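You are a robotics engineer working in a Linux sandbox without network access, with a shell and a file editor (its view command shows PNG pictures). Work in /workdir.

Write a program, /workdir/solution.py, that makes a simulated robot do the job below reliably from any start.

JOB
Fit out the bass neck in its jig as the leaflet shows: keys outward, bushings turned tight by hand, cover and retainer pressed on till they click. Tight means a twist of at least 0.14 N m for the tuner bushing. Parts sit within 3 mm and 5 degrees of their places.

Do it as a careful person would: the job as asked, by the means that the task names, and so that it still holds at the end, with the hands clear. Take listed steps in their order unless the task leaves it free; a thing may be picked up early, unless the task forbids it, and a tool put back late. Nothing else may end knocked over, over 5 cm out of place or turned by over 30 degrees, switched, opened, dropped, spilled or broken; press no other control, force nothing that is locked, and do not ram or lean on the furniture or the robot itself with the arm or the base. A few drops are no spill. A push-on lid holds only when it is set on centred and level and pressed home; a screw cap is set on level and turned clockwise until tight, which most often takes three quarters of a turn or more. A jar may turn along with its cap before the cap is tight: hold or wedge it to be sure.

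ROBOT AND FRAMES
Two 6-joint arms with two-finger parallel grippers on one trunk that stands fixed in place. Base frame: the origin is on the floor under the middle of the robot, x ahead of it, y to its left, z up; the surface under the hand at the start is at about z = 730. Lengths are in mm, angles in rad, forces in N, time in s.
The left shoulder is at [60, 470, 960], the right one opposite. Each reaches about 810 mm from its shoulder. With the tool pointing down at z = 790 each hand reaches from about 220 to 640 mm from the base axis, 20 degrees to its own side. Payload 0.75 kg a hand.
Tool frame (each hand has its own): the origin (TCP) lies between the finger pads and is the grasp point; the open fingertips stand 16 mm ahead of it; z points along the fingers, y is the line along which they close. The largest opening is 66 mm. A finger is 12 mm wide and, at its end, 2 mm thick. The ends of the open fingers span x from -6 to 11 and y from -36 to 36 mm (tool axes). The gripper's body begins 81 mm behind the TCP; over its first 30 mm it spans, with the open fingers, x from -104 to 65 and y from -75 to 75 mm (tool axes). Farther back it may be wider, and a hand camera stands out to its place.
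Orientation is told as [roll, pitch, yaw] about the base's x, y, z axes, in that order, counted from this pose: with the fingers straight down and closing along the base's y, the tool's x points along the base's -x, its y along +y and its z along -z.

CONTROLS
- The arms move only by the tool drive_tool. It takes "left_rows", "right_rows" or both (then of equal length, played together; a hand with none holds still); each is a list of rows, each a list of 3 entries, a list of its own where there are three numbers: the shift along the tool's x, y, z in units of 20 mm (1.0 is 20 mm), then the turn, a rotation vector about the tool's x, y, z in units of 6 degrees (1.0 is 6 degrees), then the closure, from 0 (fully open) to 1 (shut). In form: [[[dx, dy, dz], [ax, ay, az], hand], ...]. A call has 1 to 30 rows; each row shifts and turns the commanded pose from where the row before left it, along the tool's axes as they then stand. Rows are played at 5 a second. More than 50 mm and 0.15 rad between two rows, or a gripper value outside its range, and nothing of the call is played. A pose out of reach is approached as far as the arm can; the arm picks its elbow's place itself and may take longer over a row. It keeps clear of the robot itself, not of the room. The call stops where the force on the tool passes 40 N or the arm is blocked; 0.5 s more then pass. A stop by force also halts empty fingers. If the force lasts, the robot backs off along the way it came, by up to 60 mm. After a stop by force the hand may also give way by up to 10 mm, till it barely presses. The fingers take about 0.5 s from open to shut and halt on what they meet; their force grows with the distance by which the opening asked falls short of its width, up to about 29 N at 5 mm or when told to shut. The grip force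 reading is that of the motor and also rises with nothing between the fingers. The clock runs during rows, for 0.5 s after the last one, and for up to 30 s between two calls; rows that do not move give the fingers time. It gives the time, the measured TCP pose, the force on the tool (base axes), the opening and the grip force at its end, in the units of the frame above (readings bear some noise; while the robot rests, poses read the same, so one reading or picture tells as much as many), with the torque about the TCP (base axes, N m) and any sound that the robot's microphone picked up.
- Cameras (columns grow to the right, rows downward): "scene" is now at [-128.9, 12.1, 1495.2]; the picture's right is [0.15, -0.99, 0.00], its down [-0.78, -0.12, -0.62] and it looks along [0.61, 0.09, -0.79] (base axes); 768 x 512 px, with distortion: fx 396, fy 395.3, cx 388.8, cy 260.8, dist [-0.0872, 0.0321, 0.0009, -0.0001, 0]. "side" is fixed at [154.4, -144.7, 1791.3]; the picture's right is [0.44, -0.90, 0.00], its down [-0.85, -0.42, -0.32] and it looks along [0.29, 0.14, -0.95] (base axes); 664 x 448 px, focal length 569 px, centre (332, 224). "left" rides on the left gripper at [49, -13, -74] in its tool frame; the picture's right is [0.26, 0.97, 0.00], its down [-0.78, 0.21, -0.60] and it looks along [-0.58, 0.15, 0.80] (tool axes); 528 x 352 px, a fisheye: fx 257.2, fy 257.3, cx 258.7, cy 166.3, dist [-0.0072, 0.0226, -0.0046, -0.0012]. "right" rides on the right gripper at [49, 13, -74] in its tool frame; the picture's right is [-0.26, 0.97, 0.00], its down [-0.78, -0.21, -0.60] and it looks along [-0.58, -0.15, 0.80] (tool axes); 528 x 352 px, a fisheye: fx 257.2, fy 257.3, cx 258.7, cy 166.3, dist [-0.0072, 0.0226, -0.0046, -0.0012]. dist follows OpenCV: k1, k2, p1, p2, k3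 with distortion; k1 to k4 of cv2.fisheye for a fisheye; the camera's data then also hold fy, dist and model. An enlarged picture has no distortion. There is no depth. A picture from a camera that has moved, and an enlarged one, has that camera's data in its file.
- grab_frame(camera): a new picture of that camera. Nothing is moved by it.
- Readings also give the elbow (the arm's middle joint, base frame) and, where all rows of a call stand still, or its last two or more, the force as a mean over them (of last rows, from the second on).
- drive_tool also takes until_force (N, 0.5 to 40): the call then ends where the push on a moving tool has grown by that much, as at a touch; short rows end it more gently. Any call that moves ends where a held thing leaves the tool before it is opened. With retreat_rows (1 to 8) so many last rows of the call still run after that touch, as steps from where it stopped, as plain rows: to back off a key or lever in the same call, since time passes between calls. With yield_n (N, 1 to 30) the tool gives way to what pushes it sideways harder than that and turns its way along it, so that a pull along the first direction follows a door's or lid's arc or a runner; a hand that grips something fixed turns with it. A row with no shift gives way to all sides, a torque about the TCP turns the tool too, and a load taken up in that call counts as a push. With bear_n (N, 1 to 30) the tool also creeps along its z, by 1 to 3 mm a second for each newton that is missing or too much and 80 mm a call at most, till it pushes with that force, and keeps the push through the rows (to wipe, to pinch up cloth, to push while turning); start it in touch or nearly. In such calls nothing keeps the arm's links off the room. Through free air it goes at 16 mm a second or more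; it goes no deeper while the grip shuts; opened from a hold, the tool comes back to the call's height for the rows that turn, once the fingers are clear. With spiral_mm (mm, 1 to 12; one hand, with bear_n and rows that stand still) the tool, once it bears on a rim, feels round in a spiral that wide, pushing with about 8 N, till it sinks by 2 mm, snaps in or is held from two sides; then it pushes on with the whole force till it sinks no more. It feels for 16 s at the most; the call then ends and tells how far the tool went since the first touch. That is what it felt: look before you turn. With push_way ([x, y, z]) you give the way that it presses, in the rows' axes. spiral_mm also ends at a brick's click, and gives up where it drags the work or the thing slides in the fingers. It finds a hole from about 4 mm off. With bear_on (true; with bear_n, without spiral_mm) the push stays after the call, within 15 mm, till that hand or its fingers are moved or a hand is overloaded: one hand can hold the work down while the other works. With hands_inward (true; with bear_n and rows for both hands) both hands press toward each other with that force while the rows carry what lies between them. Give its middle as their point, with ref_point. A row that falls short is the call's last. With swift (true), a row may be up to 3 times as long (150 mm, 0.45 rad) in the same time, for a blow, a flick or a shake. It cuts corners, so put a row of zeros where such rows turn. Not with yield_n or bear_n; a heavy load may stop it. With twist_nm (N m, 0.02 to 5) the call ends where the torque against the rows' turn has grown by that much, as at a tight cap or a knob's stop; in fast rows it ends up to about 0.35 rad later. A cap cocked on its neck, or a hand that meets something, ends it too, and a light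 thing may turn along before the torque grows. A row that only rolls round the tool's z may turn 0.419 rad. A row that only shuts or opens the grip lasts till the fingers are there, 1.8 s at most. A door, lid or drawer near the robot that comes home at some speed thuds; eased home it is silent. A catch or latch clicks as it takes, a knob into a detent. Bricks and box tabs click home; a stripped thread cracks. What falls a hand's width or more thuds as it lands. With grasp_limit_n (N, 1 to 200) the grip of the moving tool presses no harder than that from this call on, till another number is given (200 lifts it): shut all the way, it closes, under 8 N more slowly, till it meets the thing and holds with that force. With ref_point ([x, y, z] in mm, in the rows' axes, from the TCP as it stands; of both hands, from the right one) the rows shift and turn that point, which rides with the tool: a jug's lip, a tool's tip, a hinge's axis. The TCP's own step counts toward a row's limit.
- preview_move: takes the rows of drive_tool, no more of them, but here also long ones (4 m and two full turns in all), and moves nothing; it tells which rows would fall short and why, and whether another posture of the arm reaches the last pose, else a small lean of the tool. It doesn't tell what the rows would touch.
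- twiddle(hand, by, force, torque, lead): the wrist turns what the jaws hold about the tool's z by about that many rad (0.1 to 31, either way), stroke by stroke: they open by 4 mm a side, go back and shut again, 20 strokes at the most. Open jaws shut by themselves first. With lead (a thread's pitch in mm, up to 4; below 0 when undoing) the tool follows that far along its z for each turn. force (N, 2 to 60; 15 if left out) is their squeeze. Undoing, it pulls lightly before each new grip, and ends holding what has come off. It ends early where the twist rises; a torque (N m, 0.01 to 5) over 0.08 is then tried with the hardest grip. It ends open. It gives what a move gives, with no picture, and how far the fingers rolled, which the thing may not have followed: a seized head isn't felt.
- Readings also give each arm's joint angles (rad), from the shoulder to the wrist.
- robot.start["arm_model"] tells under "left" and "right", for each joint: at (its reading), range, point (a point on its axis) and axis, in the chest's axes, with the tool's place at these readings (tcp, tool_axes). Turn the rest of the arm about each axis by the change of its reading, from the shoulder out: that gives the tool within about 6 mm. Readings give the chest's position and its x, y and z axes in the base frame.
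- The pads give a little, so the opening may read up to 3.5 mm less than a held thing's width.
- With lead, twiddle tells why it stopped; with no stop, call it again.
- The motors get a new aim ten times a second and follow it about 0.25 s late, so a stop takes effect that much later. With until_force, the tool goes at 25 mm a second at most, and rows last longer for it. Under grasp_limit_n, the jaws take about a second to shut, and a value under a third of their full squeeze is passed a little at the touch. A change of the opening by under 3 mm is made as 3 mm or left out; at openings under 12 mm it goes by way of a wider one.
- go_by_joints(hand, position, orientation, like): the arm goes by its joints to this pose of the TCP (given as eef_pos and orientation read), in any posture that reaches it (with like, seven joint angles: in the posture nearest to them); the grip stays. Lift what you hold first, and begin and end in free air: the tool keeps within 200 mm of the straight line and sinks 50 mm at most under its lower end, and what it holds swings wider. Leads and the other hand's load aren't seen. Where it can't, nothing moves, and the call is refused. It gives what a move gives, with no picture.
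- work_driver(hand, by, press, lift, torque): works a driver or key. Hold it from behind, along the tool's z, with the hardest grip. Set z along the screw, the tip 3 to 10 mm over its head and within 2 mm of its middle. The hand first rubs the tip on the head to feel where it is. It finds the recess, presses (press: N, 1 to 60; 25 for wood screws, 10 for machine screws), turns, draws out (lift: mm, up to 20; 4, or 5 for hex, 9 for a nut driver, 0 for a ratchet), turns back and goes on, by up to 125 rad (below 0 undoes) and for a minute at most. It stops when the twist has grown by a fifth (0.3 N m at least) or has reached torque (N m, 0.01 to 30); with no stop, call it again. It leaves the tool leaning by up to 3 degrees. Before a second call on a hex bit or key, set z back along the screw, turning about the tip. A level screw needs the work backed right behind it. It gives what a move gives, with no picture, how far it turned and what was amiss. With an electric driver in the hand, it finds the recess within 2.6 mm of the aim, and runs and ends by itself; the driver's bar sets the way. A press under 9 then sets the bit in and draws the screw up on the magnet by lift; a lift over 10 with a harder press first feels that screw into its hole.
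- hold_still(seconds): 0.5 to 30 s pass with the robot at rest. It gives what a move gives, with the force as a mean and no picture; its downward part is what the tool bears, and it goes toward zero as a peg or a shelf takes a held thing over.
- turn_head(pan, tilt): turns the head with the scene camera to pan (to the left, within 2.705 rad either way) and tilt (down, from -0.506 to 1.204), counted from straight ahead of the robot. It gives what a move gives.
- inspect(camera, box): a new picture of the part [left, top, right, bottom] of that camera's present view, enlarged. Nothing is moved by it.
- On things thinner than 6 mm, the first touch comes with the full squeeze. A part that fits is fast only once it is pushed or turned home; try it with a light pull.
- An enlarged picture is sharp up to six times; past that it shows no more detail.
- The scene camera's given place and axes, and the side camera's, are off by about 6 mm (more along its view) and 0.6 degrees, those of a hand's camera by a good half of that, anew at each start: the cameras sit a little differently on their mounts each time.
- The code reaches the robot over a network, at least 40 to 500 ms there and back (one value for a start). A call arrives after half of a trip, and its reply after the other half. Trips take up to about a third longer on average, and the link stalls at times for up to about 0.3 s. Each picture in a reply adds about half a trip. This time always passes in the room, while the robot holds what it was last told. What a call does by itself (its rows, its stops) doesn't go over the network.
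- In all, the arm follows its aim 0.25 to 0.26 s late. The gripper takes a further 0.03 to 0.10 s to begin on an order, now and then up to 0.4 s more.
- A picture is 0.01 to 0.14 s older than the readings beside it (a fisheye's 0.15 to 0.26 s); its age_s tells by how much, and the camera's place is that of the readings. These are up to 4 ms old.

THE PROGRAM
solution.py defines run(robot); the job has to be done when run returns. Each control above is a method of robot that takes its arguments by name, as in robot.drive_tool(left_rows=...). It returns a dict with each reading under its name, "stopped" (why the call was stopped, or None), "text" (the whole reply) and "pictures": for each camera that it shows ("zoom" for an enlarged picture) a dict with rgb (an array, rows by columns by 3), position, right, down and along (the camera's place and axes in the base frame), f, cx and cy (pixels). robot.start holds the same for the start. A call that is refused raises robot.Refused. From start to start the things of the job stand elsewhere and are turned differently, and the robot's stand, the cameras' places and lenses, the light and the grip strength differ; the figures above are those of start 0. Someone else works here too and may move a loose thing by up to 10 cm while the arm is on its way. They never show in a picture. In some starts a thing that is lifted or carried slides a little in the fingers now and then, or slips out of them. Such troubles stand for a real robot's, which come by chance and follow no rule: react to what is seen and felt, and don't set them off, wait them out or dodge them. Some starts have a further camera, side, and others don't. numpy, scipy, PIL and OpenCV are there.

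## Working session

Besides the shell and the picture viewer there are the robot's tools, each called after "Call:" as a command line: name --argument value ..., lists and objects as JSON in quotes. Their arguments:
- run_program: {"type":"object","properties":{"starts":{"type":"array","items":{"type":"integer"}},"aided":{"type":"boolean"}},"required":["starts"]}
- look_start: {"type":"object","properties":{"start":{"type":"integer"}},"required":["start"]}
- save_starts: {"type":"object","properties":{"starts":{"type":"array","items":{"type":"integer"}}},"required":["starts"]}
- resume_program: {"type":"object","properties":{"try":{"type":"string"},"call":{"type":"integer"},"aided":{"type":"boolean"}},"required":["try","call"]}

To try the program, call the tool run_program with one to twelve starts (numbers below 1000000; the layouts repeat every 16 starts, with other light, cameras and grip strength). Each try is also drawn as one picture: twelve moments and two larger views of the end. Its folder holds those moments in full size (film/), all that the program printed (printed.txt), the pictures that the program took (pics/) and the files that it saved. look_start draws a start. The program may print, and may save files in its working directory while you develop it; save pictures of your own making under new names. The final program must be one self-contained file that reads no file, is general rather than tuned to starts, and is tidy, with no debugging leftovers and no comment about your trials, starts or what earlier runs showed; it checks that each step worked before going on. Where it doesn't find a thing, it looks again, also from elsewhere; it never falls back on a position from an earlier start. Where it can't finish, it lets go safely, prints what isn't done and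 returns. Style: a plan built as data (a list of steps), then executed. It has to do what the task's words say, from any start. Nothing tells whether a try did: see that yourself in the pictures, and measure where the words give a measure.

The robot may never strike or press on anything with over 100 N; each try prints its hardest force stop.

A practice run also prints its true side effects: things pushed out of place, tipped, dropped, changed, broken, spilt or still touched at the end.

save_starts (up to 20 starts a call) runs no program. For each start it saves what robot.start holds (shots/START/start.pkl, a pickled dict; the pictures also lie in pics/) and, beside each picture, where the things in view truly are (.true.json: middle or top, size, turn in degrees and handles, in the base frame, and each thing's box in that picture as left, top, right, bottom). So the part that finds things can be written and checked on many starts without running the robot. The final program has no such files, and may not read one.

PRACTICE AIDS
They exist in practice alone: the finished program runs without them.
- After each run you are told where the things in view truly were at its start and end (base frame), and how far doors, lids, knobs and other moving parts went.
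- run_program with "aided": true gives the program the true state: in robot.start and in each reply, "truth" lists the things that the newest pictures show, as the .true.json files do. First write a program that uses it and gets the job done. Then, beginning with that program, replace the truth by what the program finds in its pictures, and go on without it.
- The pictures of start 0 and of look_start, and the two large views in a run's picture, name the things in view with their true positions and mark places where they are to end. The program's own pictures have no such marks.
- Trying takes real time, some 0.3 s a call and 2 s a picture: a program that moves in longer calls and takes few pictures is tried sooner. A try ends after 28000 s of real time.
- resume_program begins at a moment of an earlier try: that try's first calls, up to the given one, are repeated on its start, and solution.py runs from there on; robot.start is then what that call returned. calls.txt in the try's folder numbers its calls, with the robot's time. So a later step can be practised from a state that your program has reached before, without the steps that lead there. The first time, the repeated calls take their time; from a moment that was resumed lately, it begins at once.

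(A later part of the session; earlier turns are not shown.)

Call:
run_program --starts '[417,418,419,423,424,425,426,427,428,429,431,422]'

```text
start 417: the program ran to its end; ended at 2552 s after 976 calls; force stops 0; side effects: none; picture: runs/059_start417/film.png
truly, at the start (base frame, mm): bass neck middle [294.0, -5.0, 753.0], turned -90.0 degrees; bass tuner middle [574.0, 339.0, 766.0], turned -36.0 degrees; tuner washer middle [366.0, 225.0, 749.0], turned -90.0 degrees; bass tuner middle [596.0, 223.0, 766.0], turned -116.0 degrees; tuner washer middle [366.0, 169.0, 749.0], turned -90.0 degrees; bass tuner middle [621.0, 137.0, 766.0], turned -9.0 degrees; tuner washer middle [366.0, 113.0, 749.0], turned -90.0 degrees; bass tuner middle [540.0, 104.0, 766.0], turned -90.0 degrees; tuner washer middle [366.0, 57.0, 749.0], turned -90.0 degrees; bass tuner middle [634.0, 60.0, 766.0], turned -80.0 degrees; tuner washer middle [366.0, 1.0, 749.0], turned -90.0 degrees; bone nut middle [302.0, -416.0, 744.0], turned 88.0 degrees; tuner bushing middle [370.0, -412.0, 748.0], turned 178.0 degrees; tuner bushing middle [390.0, -492.0, 748.0], turned -4.0 degrees; tuner bushing middle [445.0, -384.0, 748.0], turned 170.0 degrees; tuner bushing middle [465.0, -479.0, 748.0], turned -123.0 degrees
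truly, at the end (base frame, mm): bass neck middle [440.0, -5.0, 780.0], turned -90.0 degrees; bass tuner middle [395.0, -236.0, 778.0], turned 87.0 degrees; tuner washer middle [416.0, -295.0, 783.0], turned 143.0 degrees; bass tuner middle [395.0, -288.0, 778.0], turned 87.0 degrees; tuner washer middle [416.0, -243.0, 783.0], turned 177.0 degrees; bass tuner middle [484.0, -213.0, 778.0], turned -91.0 degrees; tuner washer middle [463.0, -257.0, 783.0], turned -175.0 degrees; bass tuner middle [484.0, -317.0, 778.0], turned -90.0 degrees; tuner washer middle [462.0, -310.0, 783.0], turned -176.0 degrees; bass tuner middle [484.0, -265.0, 778.0], turned -92.0 degrees; tuner washer middle [463.0, -206.0, 783.0], turned -123.0 degrees; bone nut middle [440.0, -128.0, 793.0], turned -90.0 degrees; tuner bushing middle [416.0, -244.0, 782.0], turned 154.0 degrees; tuner bushing middle [462.0, -206.0, 782.0], turned -26.0 degrees; tuner bushing middle [462.0, -310.0, 782.0], turned 160.0 degrees; tuner bushing middle [463.0, -258.0, 782.0], turned -132.0 degrees
Could not put washer 2 on its post: stopped in row 9 (right hand): the held thing left the tool; the commanded pose is now the measured one.
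!!   at call 376
== done 19:932 20:968 21:974 t 2552.3 cpu 562

start 418: the program ran to its end; ended at 2588 s after 930 calls; force stops 0; side effects: none; picture: runs/059_start418/film.png
truly, at the start (base frame, mm): bass neck middle [294.0, -5.0, 753.0], turned -90.0 degrees; bass tuner middle [555.0, 316.0, 766.0], turned 117.0 degrees; tuner washer middle [366.0, 225.0, 749.0], turned -90.0 degrees; bass tuner middle [540.0, 228.0, 766.0], turned -90.0 degrees; tuner washer middle [366.0, 169.0, 749.0], turned -90.0 degrees; bass tuner middle [540.0, 166.0, 766.0], turned -90.0 degrees; tuner washer middle [366.0, 113.0, 749.0], turned -90.0 degrees; bass tuner middle [612.0, 147.0, 766.0], turned 3.0 degrees; tuner washer middle [366.0, 57.0, 749.0], turned -90.0 degrees; bass tuner middle [550.0, 71.0, 766.0], turned -91.0 degrees; tuner washer middle [366.0, 1.0, 749.0], turned -90.0 degrees; bone nut middle [386.0, -421.0, 744.0], turned -161.0 degrees; tuner bushing middle [349.0, -410.0, 748.0], turned 87.0 degrees; tuner bushing middle [379.0, -485.0, 748.0], turned 176.0 degrees; tuner bushing middle [423.0, -400.0, 748.0], turned 93.0 degrees; tuner bushing middle [479.0, -460.0, 748.0], turned 45.0 degrees
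truly, at the end (base frame, mm): bass neck middle [439.0, -5.0, 780.0], turned -90.0 degrees; bass tuner middle [395.0, -236.0, 778.0], turned 87.0 degrees; tuner washer middle [416.0, -244.0, 783.0], turned 164.0 degrees; bass tuner middle [395.0, -288.0, 778.0], turned 89.0 degrees; tuner washer middle [416.0, -296.0, 783.0], turned -1.0 degrees; bass tuner middle [484.0, -317.0, 778.0], turned -91.0 degrees; tuner washer middle [462.0, -310.0, 783.0], turned 163.0 degrees; bass tuner middle [484.0, -213.0, 778.0], turned -91.0 degrees; tuner washer middle [462.0, -258.0, 783.0], turned -78.0 degrees; bass tuner middle [483.0, -265.0, 778.0], turned -91.0 degrees; tuner washer middle [462.0, -206.0, 783.0], turned -132.0 degrees; bone nut middle [437.0, -128.0, 793.0], turned 90.0 degrees; tuner bushing middle [416.0, -244.0, 782.0], turned 35.0 degrees; tuner bushing middle [462.0, -206.0, 782.0], turned 161.0 degrees; tuner bushing middle [416.0, -295.0, 782.0], turned 37.0 degrees; tuner bushing middle [462.0, -258.0, 782.0], turned 52.0 degrees
== done 19:888 20:922 21:928 t 2587.9 cpu 488

start 419: the program ran to its end; ended at 2859 s after 1138 calls; force stops 0; side effects: none; picture: runs/059_start419/film.png
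truly, at the start (base frame, mm): bass neck middle [294.0, 145.0, 753.0], turned -90.0 degrees; bass tuner middle [530.0, 496.0, 768.0], turned 172.0 degrees; tuner washer middle [366.0, 375.0, 749.0], turned -90.0 degrees; bass tuner middle [540.0, 378.0, 766.0], turned -90.0 degrees; tuner washer middle [366.0, 319.0, 749.0], turned -90.0 degrees; bass tuner middle [615.0, 473.0, 766.0], turned 24.0 degrees; tuner washer middle [366.0, 263.0, 749.0], turned -90.0 degrees; bass tuner middle [540.0, 254.0, 766.0], turned -90.0 degrees; tuner washer middle [366.0, 207.0, 749.0], turned -90.0 degrees; bass tuner middle [620.0, 291.0, 766.0], turned 9.0 degrees; tuner washer middle [366.0, 151.0, 749.0], turned -90.0 degrees; bone nut middle [376.0, -229.0, 744.0], turned -114.0 degrees; tuner bushing middle [364.0, -181.0, 748.0], turned -142.0 degrees; tuner bushing middle [434.0, -342.0, 748.0], turned -132.0 degrees; tuner bushing middle [453.0, -273.0, 748.0], turned -109.0 degrees; tuner bushing middle [481.0, -330.0, 748.0], turned 78.0 degrees
truly, at the end (base frame, mm): bass neck middle [440.0, 145.0, 780.0], turned -90.0 degrees; bass tuner middle [395.0, -137.0, 778.0], turned 87.0 degrees; tuner washer middle [462.0, -159.0, 783.0], turned -48.0 degrees; bass tuner middle [395.0, -85.0, 778.0], turned 88.0 degrees; tuner washer middle [416.0, -145.0, 783.0], turned 132.0 degrees; bass tuner middle [484.0, -166.0, 778.0], turned -90.0 degrees; tuner washer middle [463.0, -107.0, 783.0], turned 164.0 degrees; bass tuner middle [484.0, -63.0, 778.0], turned -92.0 degrees; tuner washer middle [417.0, -93.0, 783.0], turned 161.0 degrees; bass tuner middle [484.0, -115.0, 778.0], turned -91.0 degrees; tuner washer middle [463.0, -55.0, 783.0], turned 62.0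 degrees; bone nut middle [440.0, 22.0, 793.0], turned 90.0 degrees; tuner bushing middle [462.0, -159.0, 782.0], turned 170.0 degrees; tuner bushing middle [463.0, -55.0, 782.0], turned 61.0 degrees; tuner bushing middle [417.0, -93.0, 782.0], turned 128.0 degrees; tuner bushing middle [463.0, -107.0, 782.0], turned 53.0 degrees
Could not turn bushing 3 tight: a bushing is not where it was seen.
!!   at call 588
Could not turn bushing 3 tight: the fingers do not get round the bushing.
!!   at call 729
== done 19:1093 20:1130 21:1136 t 2858.7 cpu 702

start 423: the program ran to its end; ended at 2770 s after 1070 calls; force stops 0; side effects: none; picture: runs/059_start423/film.png
truly, at the start (base frame, mm): bass neck middle [394.0, 45.0, 753.0], turned -90.0 degrees; bass tuner middle [634.0, 376.0, 766.0], turned 178.0 degrees; tuner washer middle [466.0, 275.0, 749.0], turned -90.0 degrees; bass tuner middle [640.0, 278.0, 766.0], turned -90.0 degrees; tuner washer middle [466.0, 219.0, 749.0], turned -90.0 degrees; bass tuner middle [640.0, 216.0, 766.0], turned -90.0 degrees; tuner washer middle [466.0, 163.0, 749.0], turned -90.0 degrees; bass tuner middle [740.0, 192.0, 766.0], turned -58.0 degrees; tuner washer middle [466.0, 107.0, 749.0], turned -90.0 degrees; bass tuner middle [640.0, 92.0, 766.0], turned -90.0 degrees; tuner washer middle [466.0, 51.0, 749.0], turned -90.0 degrees; bone nut middle [595.0, -348.0, 744.0], turned -36.0 degrees; tuner bushing middle [438.0, -354.0, 748.0], turned -123.0 degrees; tuner bushing middle [472.0, -453.0, 738.0], turned 162.0 degrees; tuner bushing middle [552.0, -366.0, 748.0], turned -104.0 degrees; tuner bushing middle [579.0, -496.0, 738.0], turned -15.0 degrees
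truly, at the end (base frame, mm): bass neck middle [540.0, 45.0, 780.0], turned -90.0 degrees; bass tuner middle [495.0, -186.0, 778.0], turned 88.0 degrees; tuner washer middle [563.0, -155.0, 783.0], turned -143.0 degrees; bass tuner middle [495.0, -238.0, 778.0], turned 87.0 degrees; tuner washer middle [562.0, -208.0, 783.0], turned -60.0 degrees; bass tuner middle [584.0, -215.0, 778.0], turned -92.0 degrees; tuner washer middle [562.0, -260.0, 783.0], turned -150.0 degrees; bass tuner middle [584.0, -163.0, 778.0], turned -92.0 degrees; tuner washer middle [516.0, -193.0, 783.0], turned -174.0 degrees; bass tuner middle [584.0, -267.0, 778.0], turned -92.0 degrees; tuner washer middle [516.0, -245.0, 783.0], turned -165.0 degrees; bone nut middle [539.0, -78.0, 793.0], turned -90.0 degrees; tuner bushing middle [516.0, -193.0, 782.0], turned -145.0 degrees; tuner bushing middle [562.0, -259.0, 782.0], turned 155.0 degrees; tuner bushing middle [516.0, -246.0, 782.0], turned -159.0 degrees; tuner bushing middle [563.0, -155.0, 782.0], turned -29.0 degrees
Could not set tuner 1 in its pocket, key outward: a tuner is not where it was seen.
!!   at call 68
Could not turn bushing 4 tight: the fingers do not get round the bushing.
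!!   at call 778
== done 19:1020 20:1062 21:1068 t 2770.1 cpu 622

start 424: the program ran to its end; ended at 2767 s after 1107 calls; force stops 0; side effects: none; picture: runs/059_start424/film.png
truly, at the start (base frame, mm): bass neck middle [344.0, 195.0, 753.0], turned -90.0 degrees; bass tuner middle [643.0, 551.0, 764.0], turned -123.0 degrees; tuner washer middle [416.0, 425.0, 749.0], turned -90.0 degrees; bass tuner middle [590.0, 428.0, 766.0], turned -90.0 degrees; tuner washer middle [416.0, 369.0, 749.0], turned -90.0 degrees; bass tuner middle [647.0, 375.0, 766.0], turned 88.0 degrees; tuner washer middle [416.0, 313.0, 749.0], turned -90.0 degrees; bass tuner middle [590.0, 304.0, 766.0], turned -90.0 degrees; tuner washer middle [416.0, 257.0, 749.0], turned -90.0 degrees; bass tuner middle [677.0, 234.0, 766.0], turned -80.0 degrees; tuner washer middle [416.0, 201.0, 749.0], turned -90.0 degrees; bone nut middle [354.0, -303.0, 734.0], turned 92.0 degrees; tuner bushing middle [404.0, -165.0, 748.0], turned -136.0 degrees; tuner bushing middle [418.0, -330.0, 738.0], turned 15.0 degrees; tuner bushing middle [478.0, -189.0, 748.0], turned 51.0 degrees; tuner bushing middle [514.0, -265.0, 748.0], turned 175.0 degrees
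truly, at the end (base frame, mm): bass neck middle [489.0, 195.0, 780.0], turned -90.0 degrees; bass tuner middle [446.0, -89.0, 778.0], turned 92.0 degrees; tuner washer middle [513.0, -110.0, 783.0], turned 151.0 degrees; bass tuner middle [534.0, -116.0, 778.0], turned -90.0 degrees; tuner washer middle [467.0, -96.0, 783.0], turned 157.0 degrees; bass tuner middle [445.0, -36.0, 778.0], turned 88.0 degrees; tuner washer middle [513.0, -57.0, 783.0], turned 163.0 degrees; bass tuner middle [534.0, -64.0, 778.0], turned -90.0 degrees; tuner washer middle [513.0, -5.0, 783.0], turned 159.0 degrees; bass tuner middle [535.0, -13.0, 778.0], turned -93.0 degrees; tuner washer middle [467.0, -43.0, 783.0], turned -170.0 degrees; bone nut middle [489.0, 72.0, 793.0], turned -90.0 degrees; tuner bushing middle [467.0, -43.0, 782.0], turned -99.0 degrees; tuner bushing middle [514.0, -5.0, 782.0], turned -130.0 degrees; tuner bushing middle [467.0, -96.0, 782.0], turned -23.0 degrees; tuner bushing middle [513.0, -58.0, 782.0], turned 143.0 degrees
Could not turn bushing 5 tight: the fingers do not get round the bushing.
!!   at call 739
== done 19:1060 20:1097 21:1105 t 2766.9 cpu 588

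start 425: the program ran to its end; ended at 2444 s after 877 calls; force stops 0; side effects: none; picture: runs/059_start425/film.png
truly, at the start (base frame, mm): bass neck middle [345.0, -5.0, 753.0], turned -90.0 degrees; bass tuner middle [600.0, 232.0, 766.0], turned -49.0 degrees; tuner washer middle [416.0, 225.0, 749.0], turned -90.0 degrees; bass tuner middle [619.0, 370.0, 759.0], turned 54.0 degrees; tuner washer middle [416.0, 169.0, 749.0], turned -90.0 degrees; bass tuner middle [588.0, 29.0, 766.0], turned -78.0 degrees; tuner washer middle [416.0, 113.0, 749.0], turned -90.0 degrees; bass tuner middle [662.0, 133.0, 766.0], turned 111.0 degrees; tuner washer middle [416.0, 57.0, 749.0], turned -90.0 degrees; bass tuner middle [681.0, 50.0, 766.0], turned -108.0 degrees; tuner washer middle [416.0, 1.0, 749.0], turned -90.0 degrees; bone nut middle [271.0, -372.0, 734.0], turned 1.0 degrees; tuner bushing middle [417.0, -377.0, 748.0], turned -96.0 degrees; tuner bushing middle [461.0, -445.0, 748.0], turned -81.0 degrees; tuner bushing middle [519.0, -399.0, 748.0], turned 166.0 degrees; tuner bushing middle [541.0, -453.0, 748.0], turned -90.0 degrees
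truly, at the end (base frame, mm): bass neck middle [489.0, -5.0, 780.0], turned -90.0 degrees; bass tuner middle [445.0, -287.0, 778.0], turned 87.0 degrees; tuner washer middle [466.0, -295.0, 783.0], turned -164.0 degrees; bass tuner middle [534.0, -213.0, 778.0], turned -91.0 degrees; tuner washer middle [467.0, -243.0, 783.0], turned -150.0 degrees; bass tuner middle [534.0, -317.0, 778.0], turned -92.0 degrees; tuner washer middle [513.0, -309.0, 783.0], turned 160.0 degrees; bass tuner middle [445.0, -235.0, 778.0], turned 87.0 degrees; tuner washer middle [513.0, -205.0, 783.0], turned -148.0 degrees; bass tuner middle [534.0, -265.0, 778.0], turned -92.0 degrees; tuner washer middle [513.0, -257.0, 783.0], turned -151.0 degrees; bone nut middle [489.0, -128.0, 793.0], turned -90.0 degrees; tuner bushing middle [466.0, -295.0, 782.0], turned -142.0 degrees; tuner bushing middle [513.0, -309.0, 782.0], turned -73.0 degrees; tuner bushing middle [466.0, -243.0, 782.0], turned 157.0 degrees; tuner bushing middle [513.0, -257.0, 782.0], turned -142.0 degrees
== done 19:835 20:869 21:875 t 2443.9 cpu 498

start 426: the program ran to its end; ended at 2332 s after 941 calls; force stops 0; side effects: none; picture: runs/059_start426/film.png
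truly, at the start (base frame, mm): bass neck middle [294.0, 95.0, 753.0], turned -90.0 degrees; bass tuner middle [546.0, 362.0, 766.0], turned 173.0 degrees; tuner washer middle [366.0, 325.0, 749.0], turned -90.0 degrees; bass tuner middle [622.0, 368.0, 766.0], turned 3.0 degrees; tuner washer middle [366.0, 269.0, 749.0], turned -90.0 degrees; bass tuner middle [540.0, 266.0, 766.0], turned -90.0 degrees; tuner washer middle [366.0, 213.0, 749.0], turned -90.0 degrees; bass tuner middle [540.0, 204.0, 766.0], turned -90.0 degrees; tuner washer middle [366.0, 157.0, 749.0], turned -90.0 degrees; bass tuner middle [626.0, 178.0, 766.0], turned 173.0 degrees; tuner washer middle [366.0, 101.0, 749.0], turned -90.0 degrees; bone nut middle [366.0, -164.0, 744.0], turned 14.0 degrees; tuner bushing middle [385.0, -323.0, 748.0], turned -72.0 degrees; tuner bushing middle [415.0, -405.0, 738.0], turned 21.0 degrees; tuner bushing middle [445.0, -332.0, 748.0], turned -158.0 degrees; tuner bushing middle [485.0, -402.0, 738.0], turned -1.0 degrees
truly, at the end (base frame, mm): bass neck middle [439.0, 95.0, 780.0], turned -90.0 degrees; bass tuner middle [395.0, -136.0, 778.0], turned 87.0 degrees; tuner washer middle [416.0, -196.0, 783.0], turned -173.0 degrees; bass tuner middle [483.0, -165.0, 778.0], turned -90.0 degrees; tuner washer middle [462.0, -158.0, 783.0], turned -76.0 degrees; bass tuner middle [483.0, -113.0, 778.0], turned -90.0 degrees; tuner washer middle [416.0, -144.0, 783.0], turned 162.0 degrees; bass tuner middle [483.0, -217.0, 778.0], turned -90.0 degrees; tuner washer middle [462.0, -106.0, 783.0], turned -155.0 degrees; bass tuner middle [395.0, -188.0, 778.0], turned 87.0 degrees; tuner washer middle [462.0, -209.0, 783.0], turned 179.0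 degrees; bone nut middle [439.0, -28.0, 793.0], turned -90.0 degrees; tuner bushing middle [462.0, -210.0, 782.0], turned -143.0 degrees; tuner bushing middle [462.0, -106.0, 782.0], turned -66.0 degrees; tuner bushing middle [416.0, -144.0, 782.0], turned 169.0 degrees; tuner bushing middle [462.0, -158.0, 782.0], turned -8.0 degrees
== done 19:899 20:933 21:939 t 2331.8 cpu 565

start 427: the program ran to its end; ended at 2270 s after 912 calls; force stops 0; side effects: none; picture: runs/059_start427/film.png
truly, at the start (base frame, mm): bass neck middle [294.0, 145.0, 753.0], turned -90.0 degrees; bass tuner middle [557.0, 470.0, 766.0], turned -3.0 degrees; tuner washer middle [366.0, 375.0, 749.0], turned -90.0 degrees; bass tuner middle [540.0, 378.0, 766.0], turned -90.0 degrees; tuner washer middle [366.0, 319.0, 749.0], turned -90.0 degrees; bass tuner middle [635.0, 376.0, 766.0], turned -38.0 degrees; tuner washer middle [366.0, 263.0, 749.0], turned -90.0 degrees; bass tuner middle [540.0, 254.0, 766.0], turned -90.0 degrees; tuner washer middle [366.0, 207.0, 749.0], turned -90.0 degrees; bass tuner middle [628.0, 269.0, 766.0], turned -66.0 degrees; tuner washer middle [366.0, 151.0, 749.0], turned -90.0 degrees; bone nut middle [236.0, -287.0, 744.0], turned -123.0 degrees; tuner bushing middle [335.0, -232.0, 748.0], turned 17.0 degrees; tuner bushing middle [403.0, -303.0, 748.0], turned -90.0 degrees; tuner bushing middle [447.0, -247.0, 748.0], turned -90.0 degrees; tuner bushing middle [500.0, -297.0, 748.0], turned -36.0 degrees
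truly, at the end (base frame, mm): bass neck middle [439.0, 145.0, 780.0], turned -90.0 degrees; bass tuner middle [395.0, -138.0, 778.0], turned 87.0 degrees; tuner washer middle [463.0, -159.0, 783.0], turned 34.0 degrees; bass tuner middle [395.0, -86.0, 778.0], turned 87.0 degrees; tuner washer middle [417.0, -146.0, 783.0], turned 134.0 degrees; bass tuner middle [484.0, -115.0, 778.0], turned -91.0 degrees; tuner washer middle [463.0, -108.0, 783.0], turned 135.0 degrees; bass tuner middle [484.0, -63.0, 778.0], turned -91.0 degrees; tuner washer middle [417.0, -93.0, 783.0], turned -157.0 degrees; bass tuner middle [484.0, -167.0, 778.0], turned -92.0 degrees; tuner washer middle [462.0, -55.0, 783.0], turned -169.0 degrees; bone nut middle [438.0, 22.0, 793.0], turned 90.0 degrees; tuner bushing middle [463.0, -159.0, 782.0], turned -77.0 degrees; tuner bushing middle [463.0, -55.0, 782.0], turned 120.0 degrees; tuner bushing middle [416.0, -146.0, 782.0], turned -123.0 degrees; tuner bushing middle [463.0, -107.0, 782.0], turned -86.0 degrees
Could not put washer 5 on its post: stopped in row 3 (right hand): the held thing left the tool; the commanded pose is now the measured one.
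!!   at call 445
== done 19:848 20:904 21:910 t 2270.0 cpu 464

start 428: the program ran to its end; ended at 365 s after 119 calls; force stops 0; side effects: none; picture: runs/059_start428/film.png
truly, at the start (base frame, mm): bass neck middle [444.0, 45.0, 753.0], turned -90.0 degrees; bass tuner middle [739.0, 383.0, 766.0], turned -2.0 degrees; tuner washer middle [516.0, 275.0, 749.0], turned -90.0 degrees; bass tuner middle [778.0, 257.0, 766.0], turned -18.0 degrees; tuner washer middle [516.0, 219.0, 749.0], turned -90.0 degrees; bass tuner middle [688.0, 261.0, 766.0], turned 157.0 degrees; tuner washer middle [516.0, 163.0, 749.0], turned -90.0 degrees; bass tuner middle [690.0, 154.0, 766.0], turned -90.0 degrees; tuner washer middle [516.0, 107.0, 749.0], turned -90.0 degrees; bass tuner middle [690.0, 92.0, 766.0], turned -90.0 degrees; tuner washer middle [516.0, 51.0, 749.0], turned -90.0 degrees; bone nut middle [421.0, -376.0, 744.0], turned 90.0 degrees; tuner bushing middle [475.0, -333.0, 748.0], turned 141.0 degrees; tuner bushing middle [581.0, -410.0, 748.0], turned -86.0 degrees; tuner bushing middle [597.0, -347.0, 748.0], turned -90.0 degrees; tuner bushing middle [641.0, -403.0, 748.0], turned -90.0 degrees
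truly, at the end (base frame, mm): bass neck middle [444.0, 45.0, 753.0], turned -90.0 degrees; bass tuner middle [739.0, 383.0, 766.0], turned -2.0 degrees; tuner washer middle [516.0, 275.0, 749.0], turned -90.0 degrees; bass tuner middle [778.0, 257.0, 766.0], turned -18.0 degrees; tuner washer middle [516.0, 219.0, 749.0], turned -90.0 degrees; bass tuner middle [688.0, 261.0, 766.0], turned 157.0 degrees; tuner washer middle [516.0, 163.0, 749.0], turned -90.0 degrees; bass tuner middle [690.0, 154.0, 766.0], turned -90.0 degrees; tuner washer middle [516.0, 107.0, 749.0], turned -90.0 degrees; bass tuner middle [748.0, 62.0, 766.0], turned -90.0 degrees; tuner washer middle [516.0, 51.0, 749.0], turned -90.0 degrees; bone nut middle [421.0, -376.0, 744.0], turned 90.0 degrees; tuner bushing middle [475.0, -333.0, 748.0], turned 141.0 degrees; tuner bushing middle [581.0, -410.0, 748.0], turned -86.0 degrees; tuner bushing middle [597.0, -347.0, 748.0], turned -90.0 degrees; tuner bushing middle [641.0, -403.0, 748.0], turned -90.0 degrees
Could not set tuner 1 in its pocket, key outward: a tuner is not where it was seen.
!!   at call 85
Could not set tuner 1 in its pocket, key outward: no way is seen to carry the tuner.
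!!   at call 97
Could not set tuner 1 in its pocket, key outward: no way is seen to carry the tuner.
!!   at call 101
Could not set tuner 1 in its pocket, key outward: no way is seen to carry the tuner.
!!   at call 105
Could not set tuner 1 in its pocket, key outward: no way is seen to carry the tuner.
!!   at call 109
Could not set tuner 1 in its pocket, key outward: no way is seen to carry the tuner.
!!   at call 113
!! gave up at step 2 call 117
== done 0:62 1:79 t 364.5 cpu 218

start 429: the program ran to its end; ended at 2696 s after 1075 calls; force stops 0; side effects: none; picture: runs/059_start429/film.png
truly, at the start (base frame, mm): bass neck middle [344.0, 145.0, 753.0], turned -90.0 degrees; bass tuner middle [690.0, 411.0, 766.0], turned -48.0 degrees; tuner washer middle [416.0, 375.0, 749.0], turned -90.0 degrees; bass tuner middle [590.0, 378.0, 766.0], turned -90.0 degrees; tuner washer middle [416.0, 319.0, 749.0], turned -90.0 degrees; bass tuner middle [651.0, 521.0, 759.0], turned 17.0 degrees; tuner washer middle [416.0, 263.0, 749.0], turned -90.0 degrees; bass tuner middle [644.0, 296.0, 766.0], turned -157.0 degrees; tuner washer middle [416.0, 207.0, 749.0], turned -90.0 degrees; bass tuner middle [605.0, 205.0, 766.0], turned -13.0 degrees; tuner washer middle [416.0, 151.0, 749.0], turned -90.0 degrees; bone nut middle [288.0, -266.0, 744.0], turned -7.0 degrees; tuner bushing middle [430.0, -229.0, 748.0], turned 116.0 degrees; tuner bushing middle [453.0, -303.0, 748.0], turned -90.0 degrees; tuner bushing middle [502.0, -228.0, 748.0], turned -10.0 degrees; tuner bushing middle [517.0, -286.0, 748.0], turned -118.0 degrees
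truly, at the end (base frame, mm): bass neck middle [490.0, 145.0, 780.0], turned -90.0 degrees; bass tuner middle [534.0, -115.0, 778.0], turned -92.0 degrees; tuner washer middle [513.0, -107.0, 783.0], turned 170.0 degrees; bass tuner middle [534.0, -166.0, 778.0], turned -91.0 degrees; tuner washer middle [512.0, -159.0, 783.0], turned -175.0 degrees; bass tuner middle [445.0, -137.0, 778.0], turned 87.0 degrees; tuner washer middle [466.0, -145.0, 783.0], turned -121.0 degrees; bass tuner middle [445.0, -86.0, 778.0], turned 87.0 degrees; tuner washer middle [466.0, -93.0, 783.0], turned 169.0 degrees; bass tuner middle [534.0, -63.0, 778.0], turned -92.0 degrees; tuner washer middle [513.0, -56.0, 783.0], turned -172.0 degrees; bone nut middle [489.0, 22.0, 793.0], turned -90.0 degrees; tuner bushing middle [466.0, -94.0, 782.0], turned 33.0 degrees; tuner bushing middle [513.0, -55.0, 782.0], turned -162.0 degrees; tuner bushing middle [466.0, -146.0, 782.0], turned -87.0 degrees; tuner bushing middle [513.0, -107.0, 782.0], turned -112.0 degrees
Could not set tuner 3 in its pocket, key outward: a tuner is not where it was seen.
!!   at call 116
Could not put washer 4 on its post: stopped in row 4 (right hand): the held thing left the tool; the commanded pose is now the measured one.
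!!   at call 448
Could not put washer 4 on its post: stopped in row 16 (right hand): the held thing left the tool; the commanded pose is now the measured one.
!!   at call 465
Could not put washer 5 on its post: stopped in row 4 (right hand): the held thing left the tool; the commanded pose is now the measured one.
!!   at call 522
Could not set the nut in its slot: the nut does not sit right.
!!   at call 965
== done 19:1035 20:1067 21:1073 t 2695.7 cpu 546

start 431: the program ran to its end; ended at 2397 s after 947 calls; force stops 0; side effects: none; picture: runs/059_start431/film.png
truly, at the start (base frame, mm): bass neck middle [294.0, 195.0, 753.0], turned -90.0 degrees; bass tuner middle [536.0, 504.0, 766.0], turned 36.0 degrees; tuner washer middle [366.0, 425.0, 749.0], turned -90.0 degrees; bass tuner middle [540.0, 428.0, 766.0], turned -90.0 degrees; tuner washer middle [366.0, 369.0, 749.0], turned -90.0 degrees; bass tuner middle [582.0, 314.0, 766.0], turned 87.0 degrees; tuner washer middle [366.0, 313.0, 749.0], turned -90.0 degrees; bass tuner middle [630.0, 463.0, 766.0], turned -113.0 degrees; tuner washer middle [366.0, 257.0, 749.0], turned -90.0 degrees; bass tuner middle [582.0, 241.0, 766.0], turned -26.0 degrees; tuner washer middle [366.0, 201.0, 749.0], turned -90.0 degrees; bone nut middle [245.0, -202.0, 744.0], turned 52.0 degrees; tuner bushing middle [378.0, -171.0, 748.0], turned -4.0 degrees; tuner bushing middle [408.0, -233.0, 748.0], turned -111.0 degrees; tuner bushing middle [447.0, -197.0, 748.0], turned -90.0 degrees; tuner bushing middle [462.0, -290.0, 748.0], turned 164.0 degrees
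truly, at the end (base frame, mm): bass neck middle [439.0, 196.0, 780.0], turned -90.0 degrees; bass tuner middle [484.0, -116.0, 778.0], turned -90.0 degrees; tuner washer middle [462.0, -110.0, 783.0], turned 158.0 degrees; bass tuner middle [484.0, -64.0, 778.0], turned -91.0 degrees; tuner washer middle [416.0, -95.0, 783.0], turned 170.0 degrees; bass tuner middle [395.0, -35.0, 778.0], turned 88.0 degrees; tuner washer middle [462.0, -57.0, 783.0], turned 149.0 degrees; bass tuner middle [395.0, -87.0, 778.0], turned 87.0 degrees; tuner washer middle [416.0, -43.0, 783.0], turned -178.0 degrees; bass tuner middle [484.0, -12.0, 778.0], turned -90.0 degrees; tuner washer middle [462.0, -5.0, 783.0], turned 169.0 degrees; bone nut middle [438.0, 73.0, 793.0], turned -90.0 degrees; tuner bushing middle [416.0, -95.0, 782.0], turned -70.0 degrees; tuner bushing middle [463.0, -57.0, 782.0], turned -40.0 degrees; tuner bushing middle [462.0, -109.0, 782.0], turned -139.0 degrees; tuner bushing middle [463.0, -5.0, 782.0], turned 75.0 degrees
Could not set the nut in its slot: the nut does not sit right.
!!   at call 780
== done 19:898 20:937 21:945 t 2397.3 cpu 519

start 422: the program ran to its end; ended at 2736 s after 1152 calls; force stops 0; side effects: none; picture: runs/059_start422/film.png
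truly, at the start (base frame, mm): bass neck middle [344.0, 145.0, 753.0], turned -90.0 degrees; bass tuner middle [661.0, 459.0, 766.0], turned -70.0 degrees; tuner washer middle [416.0, 375.0, 749.0], turned -90.0 degrees; bass tuner middle [590.0, 378.0, 766.0], turned -90.0 degrees; tuner washer middle [416.0, 319.0, 749.0], turned -90.0 degrees; bass tuner middle [689.0, 297.0, 766.0], turned -140.0 degrees; tuner washer middle [416.0, 263.0, 749.0], turned -90.0 degrees; bass tuner middle [590.0, 254.0, 766.0], turned -90.0 degrees; tuner washer middle [416.0, 207.0, 749.0], turned -90.0 degrees; bass tuner middle [590.0, 192.0, 766.0], turned -90.0 degrees; tuner washer middle [416.0, 151.0, 749.0], turned -90.0 degrees; bone nut middle [582.0, -143.0, 744.0], turned 19.0 degrees; tuner bushing middle [409.0, -247.0, 748.0], turned -90.0 degrees; tuner bushing middle [458.0, -341.0, 748.0], turned 127.0 degrees; tuner bushing middle [497.0, -247.0, 748.0], turned -90.0 degrees; tuner bushing middle [520.0, -351.0, 738.0], turned 88.0 degrees
truly, at the end (base frame, mm): bass neck middle [489.0, 145.0, 780.0], turned -90.0 degrees; bass tuner middle [445.0, -85.0, 778.0], turned 88.0 degrees; tuner washer middle [513.0, -107.0, 783.0], turned 132.0 degrees; bass tuner middle [534.0, -115.0, 778.0], turned -92.0 degrees; tuner washer middle [512.0, -159.0, 783.0], turned -176.0 degrees; bass tuner middle [445.0, -138.0, 778.0], turned 90.0 degrees; tuner washer middle [466.0, -145.0, 783.0], turned -115.0 degrees; bass tuner middle [534.0, -166.0, 778.0], turned -90.0 degrees; tuner washer middle [466.0, -93.0, 783.0], turned 162.0 degrees; bass tuner middle [534.0, -63.0, 778.0], turned -92.0 degrees; tuner washer middle [512.0, -55.0, 783.0], turned -172.0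 degrees; bone nut middle [488.0, 22.0, 793.0], turned 90.0 degrees; tuner bushing middle [466.0, -93.0, 782.0], turned -153.0 degrees; tuner bushing middle [513.0, -107.0, 782.0], turned 82.0 degrees; tuner bushing middle [512.0, -159.0, 782.0], turned -141.0 degrees; tuner bushing middle [513.0, -55.0, 782.0], turned 147.0 degrees
Could not put washer 4 on its post: stopped in row 4 (right hand): the held thing left the tool; the commanded pose is now the measured one.
!!   at call 452
Could not put washer 5 on its post: stopped in row 5 (right hand): the held thing left the tool; the commanded pose is now the measured one.
!!   at call 514
Could not put washer 5 on its post: stopped in row 4 (right hand): the held thing left the tool; the commanded pose is now the measured one.
!!   at call 525
Could not put washer 5 on its post: stopped in row 4 (right hand): the held thing left the tool; the commanded pose is now the measured one.
!!   at call 538
Could not put washer 5 on its post: the fingers did not close on the washer.
!!   at call 549
Could not put washer 5 on its post: the fingers did not close on the washer.
!!   at call 563
Could not turn bushing 3 tight: a bushing does not pass its washer.
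!!   at call 803
Could not set the nut in its slot: a nut is not where it was seen.
!!   at call 1023
== done 19:1110 20:1144 21:1150 t 2735.9 cpu 514
```

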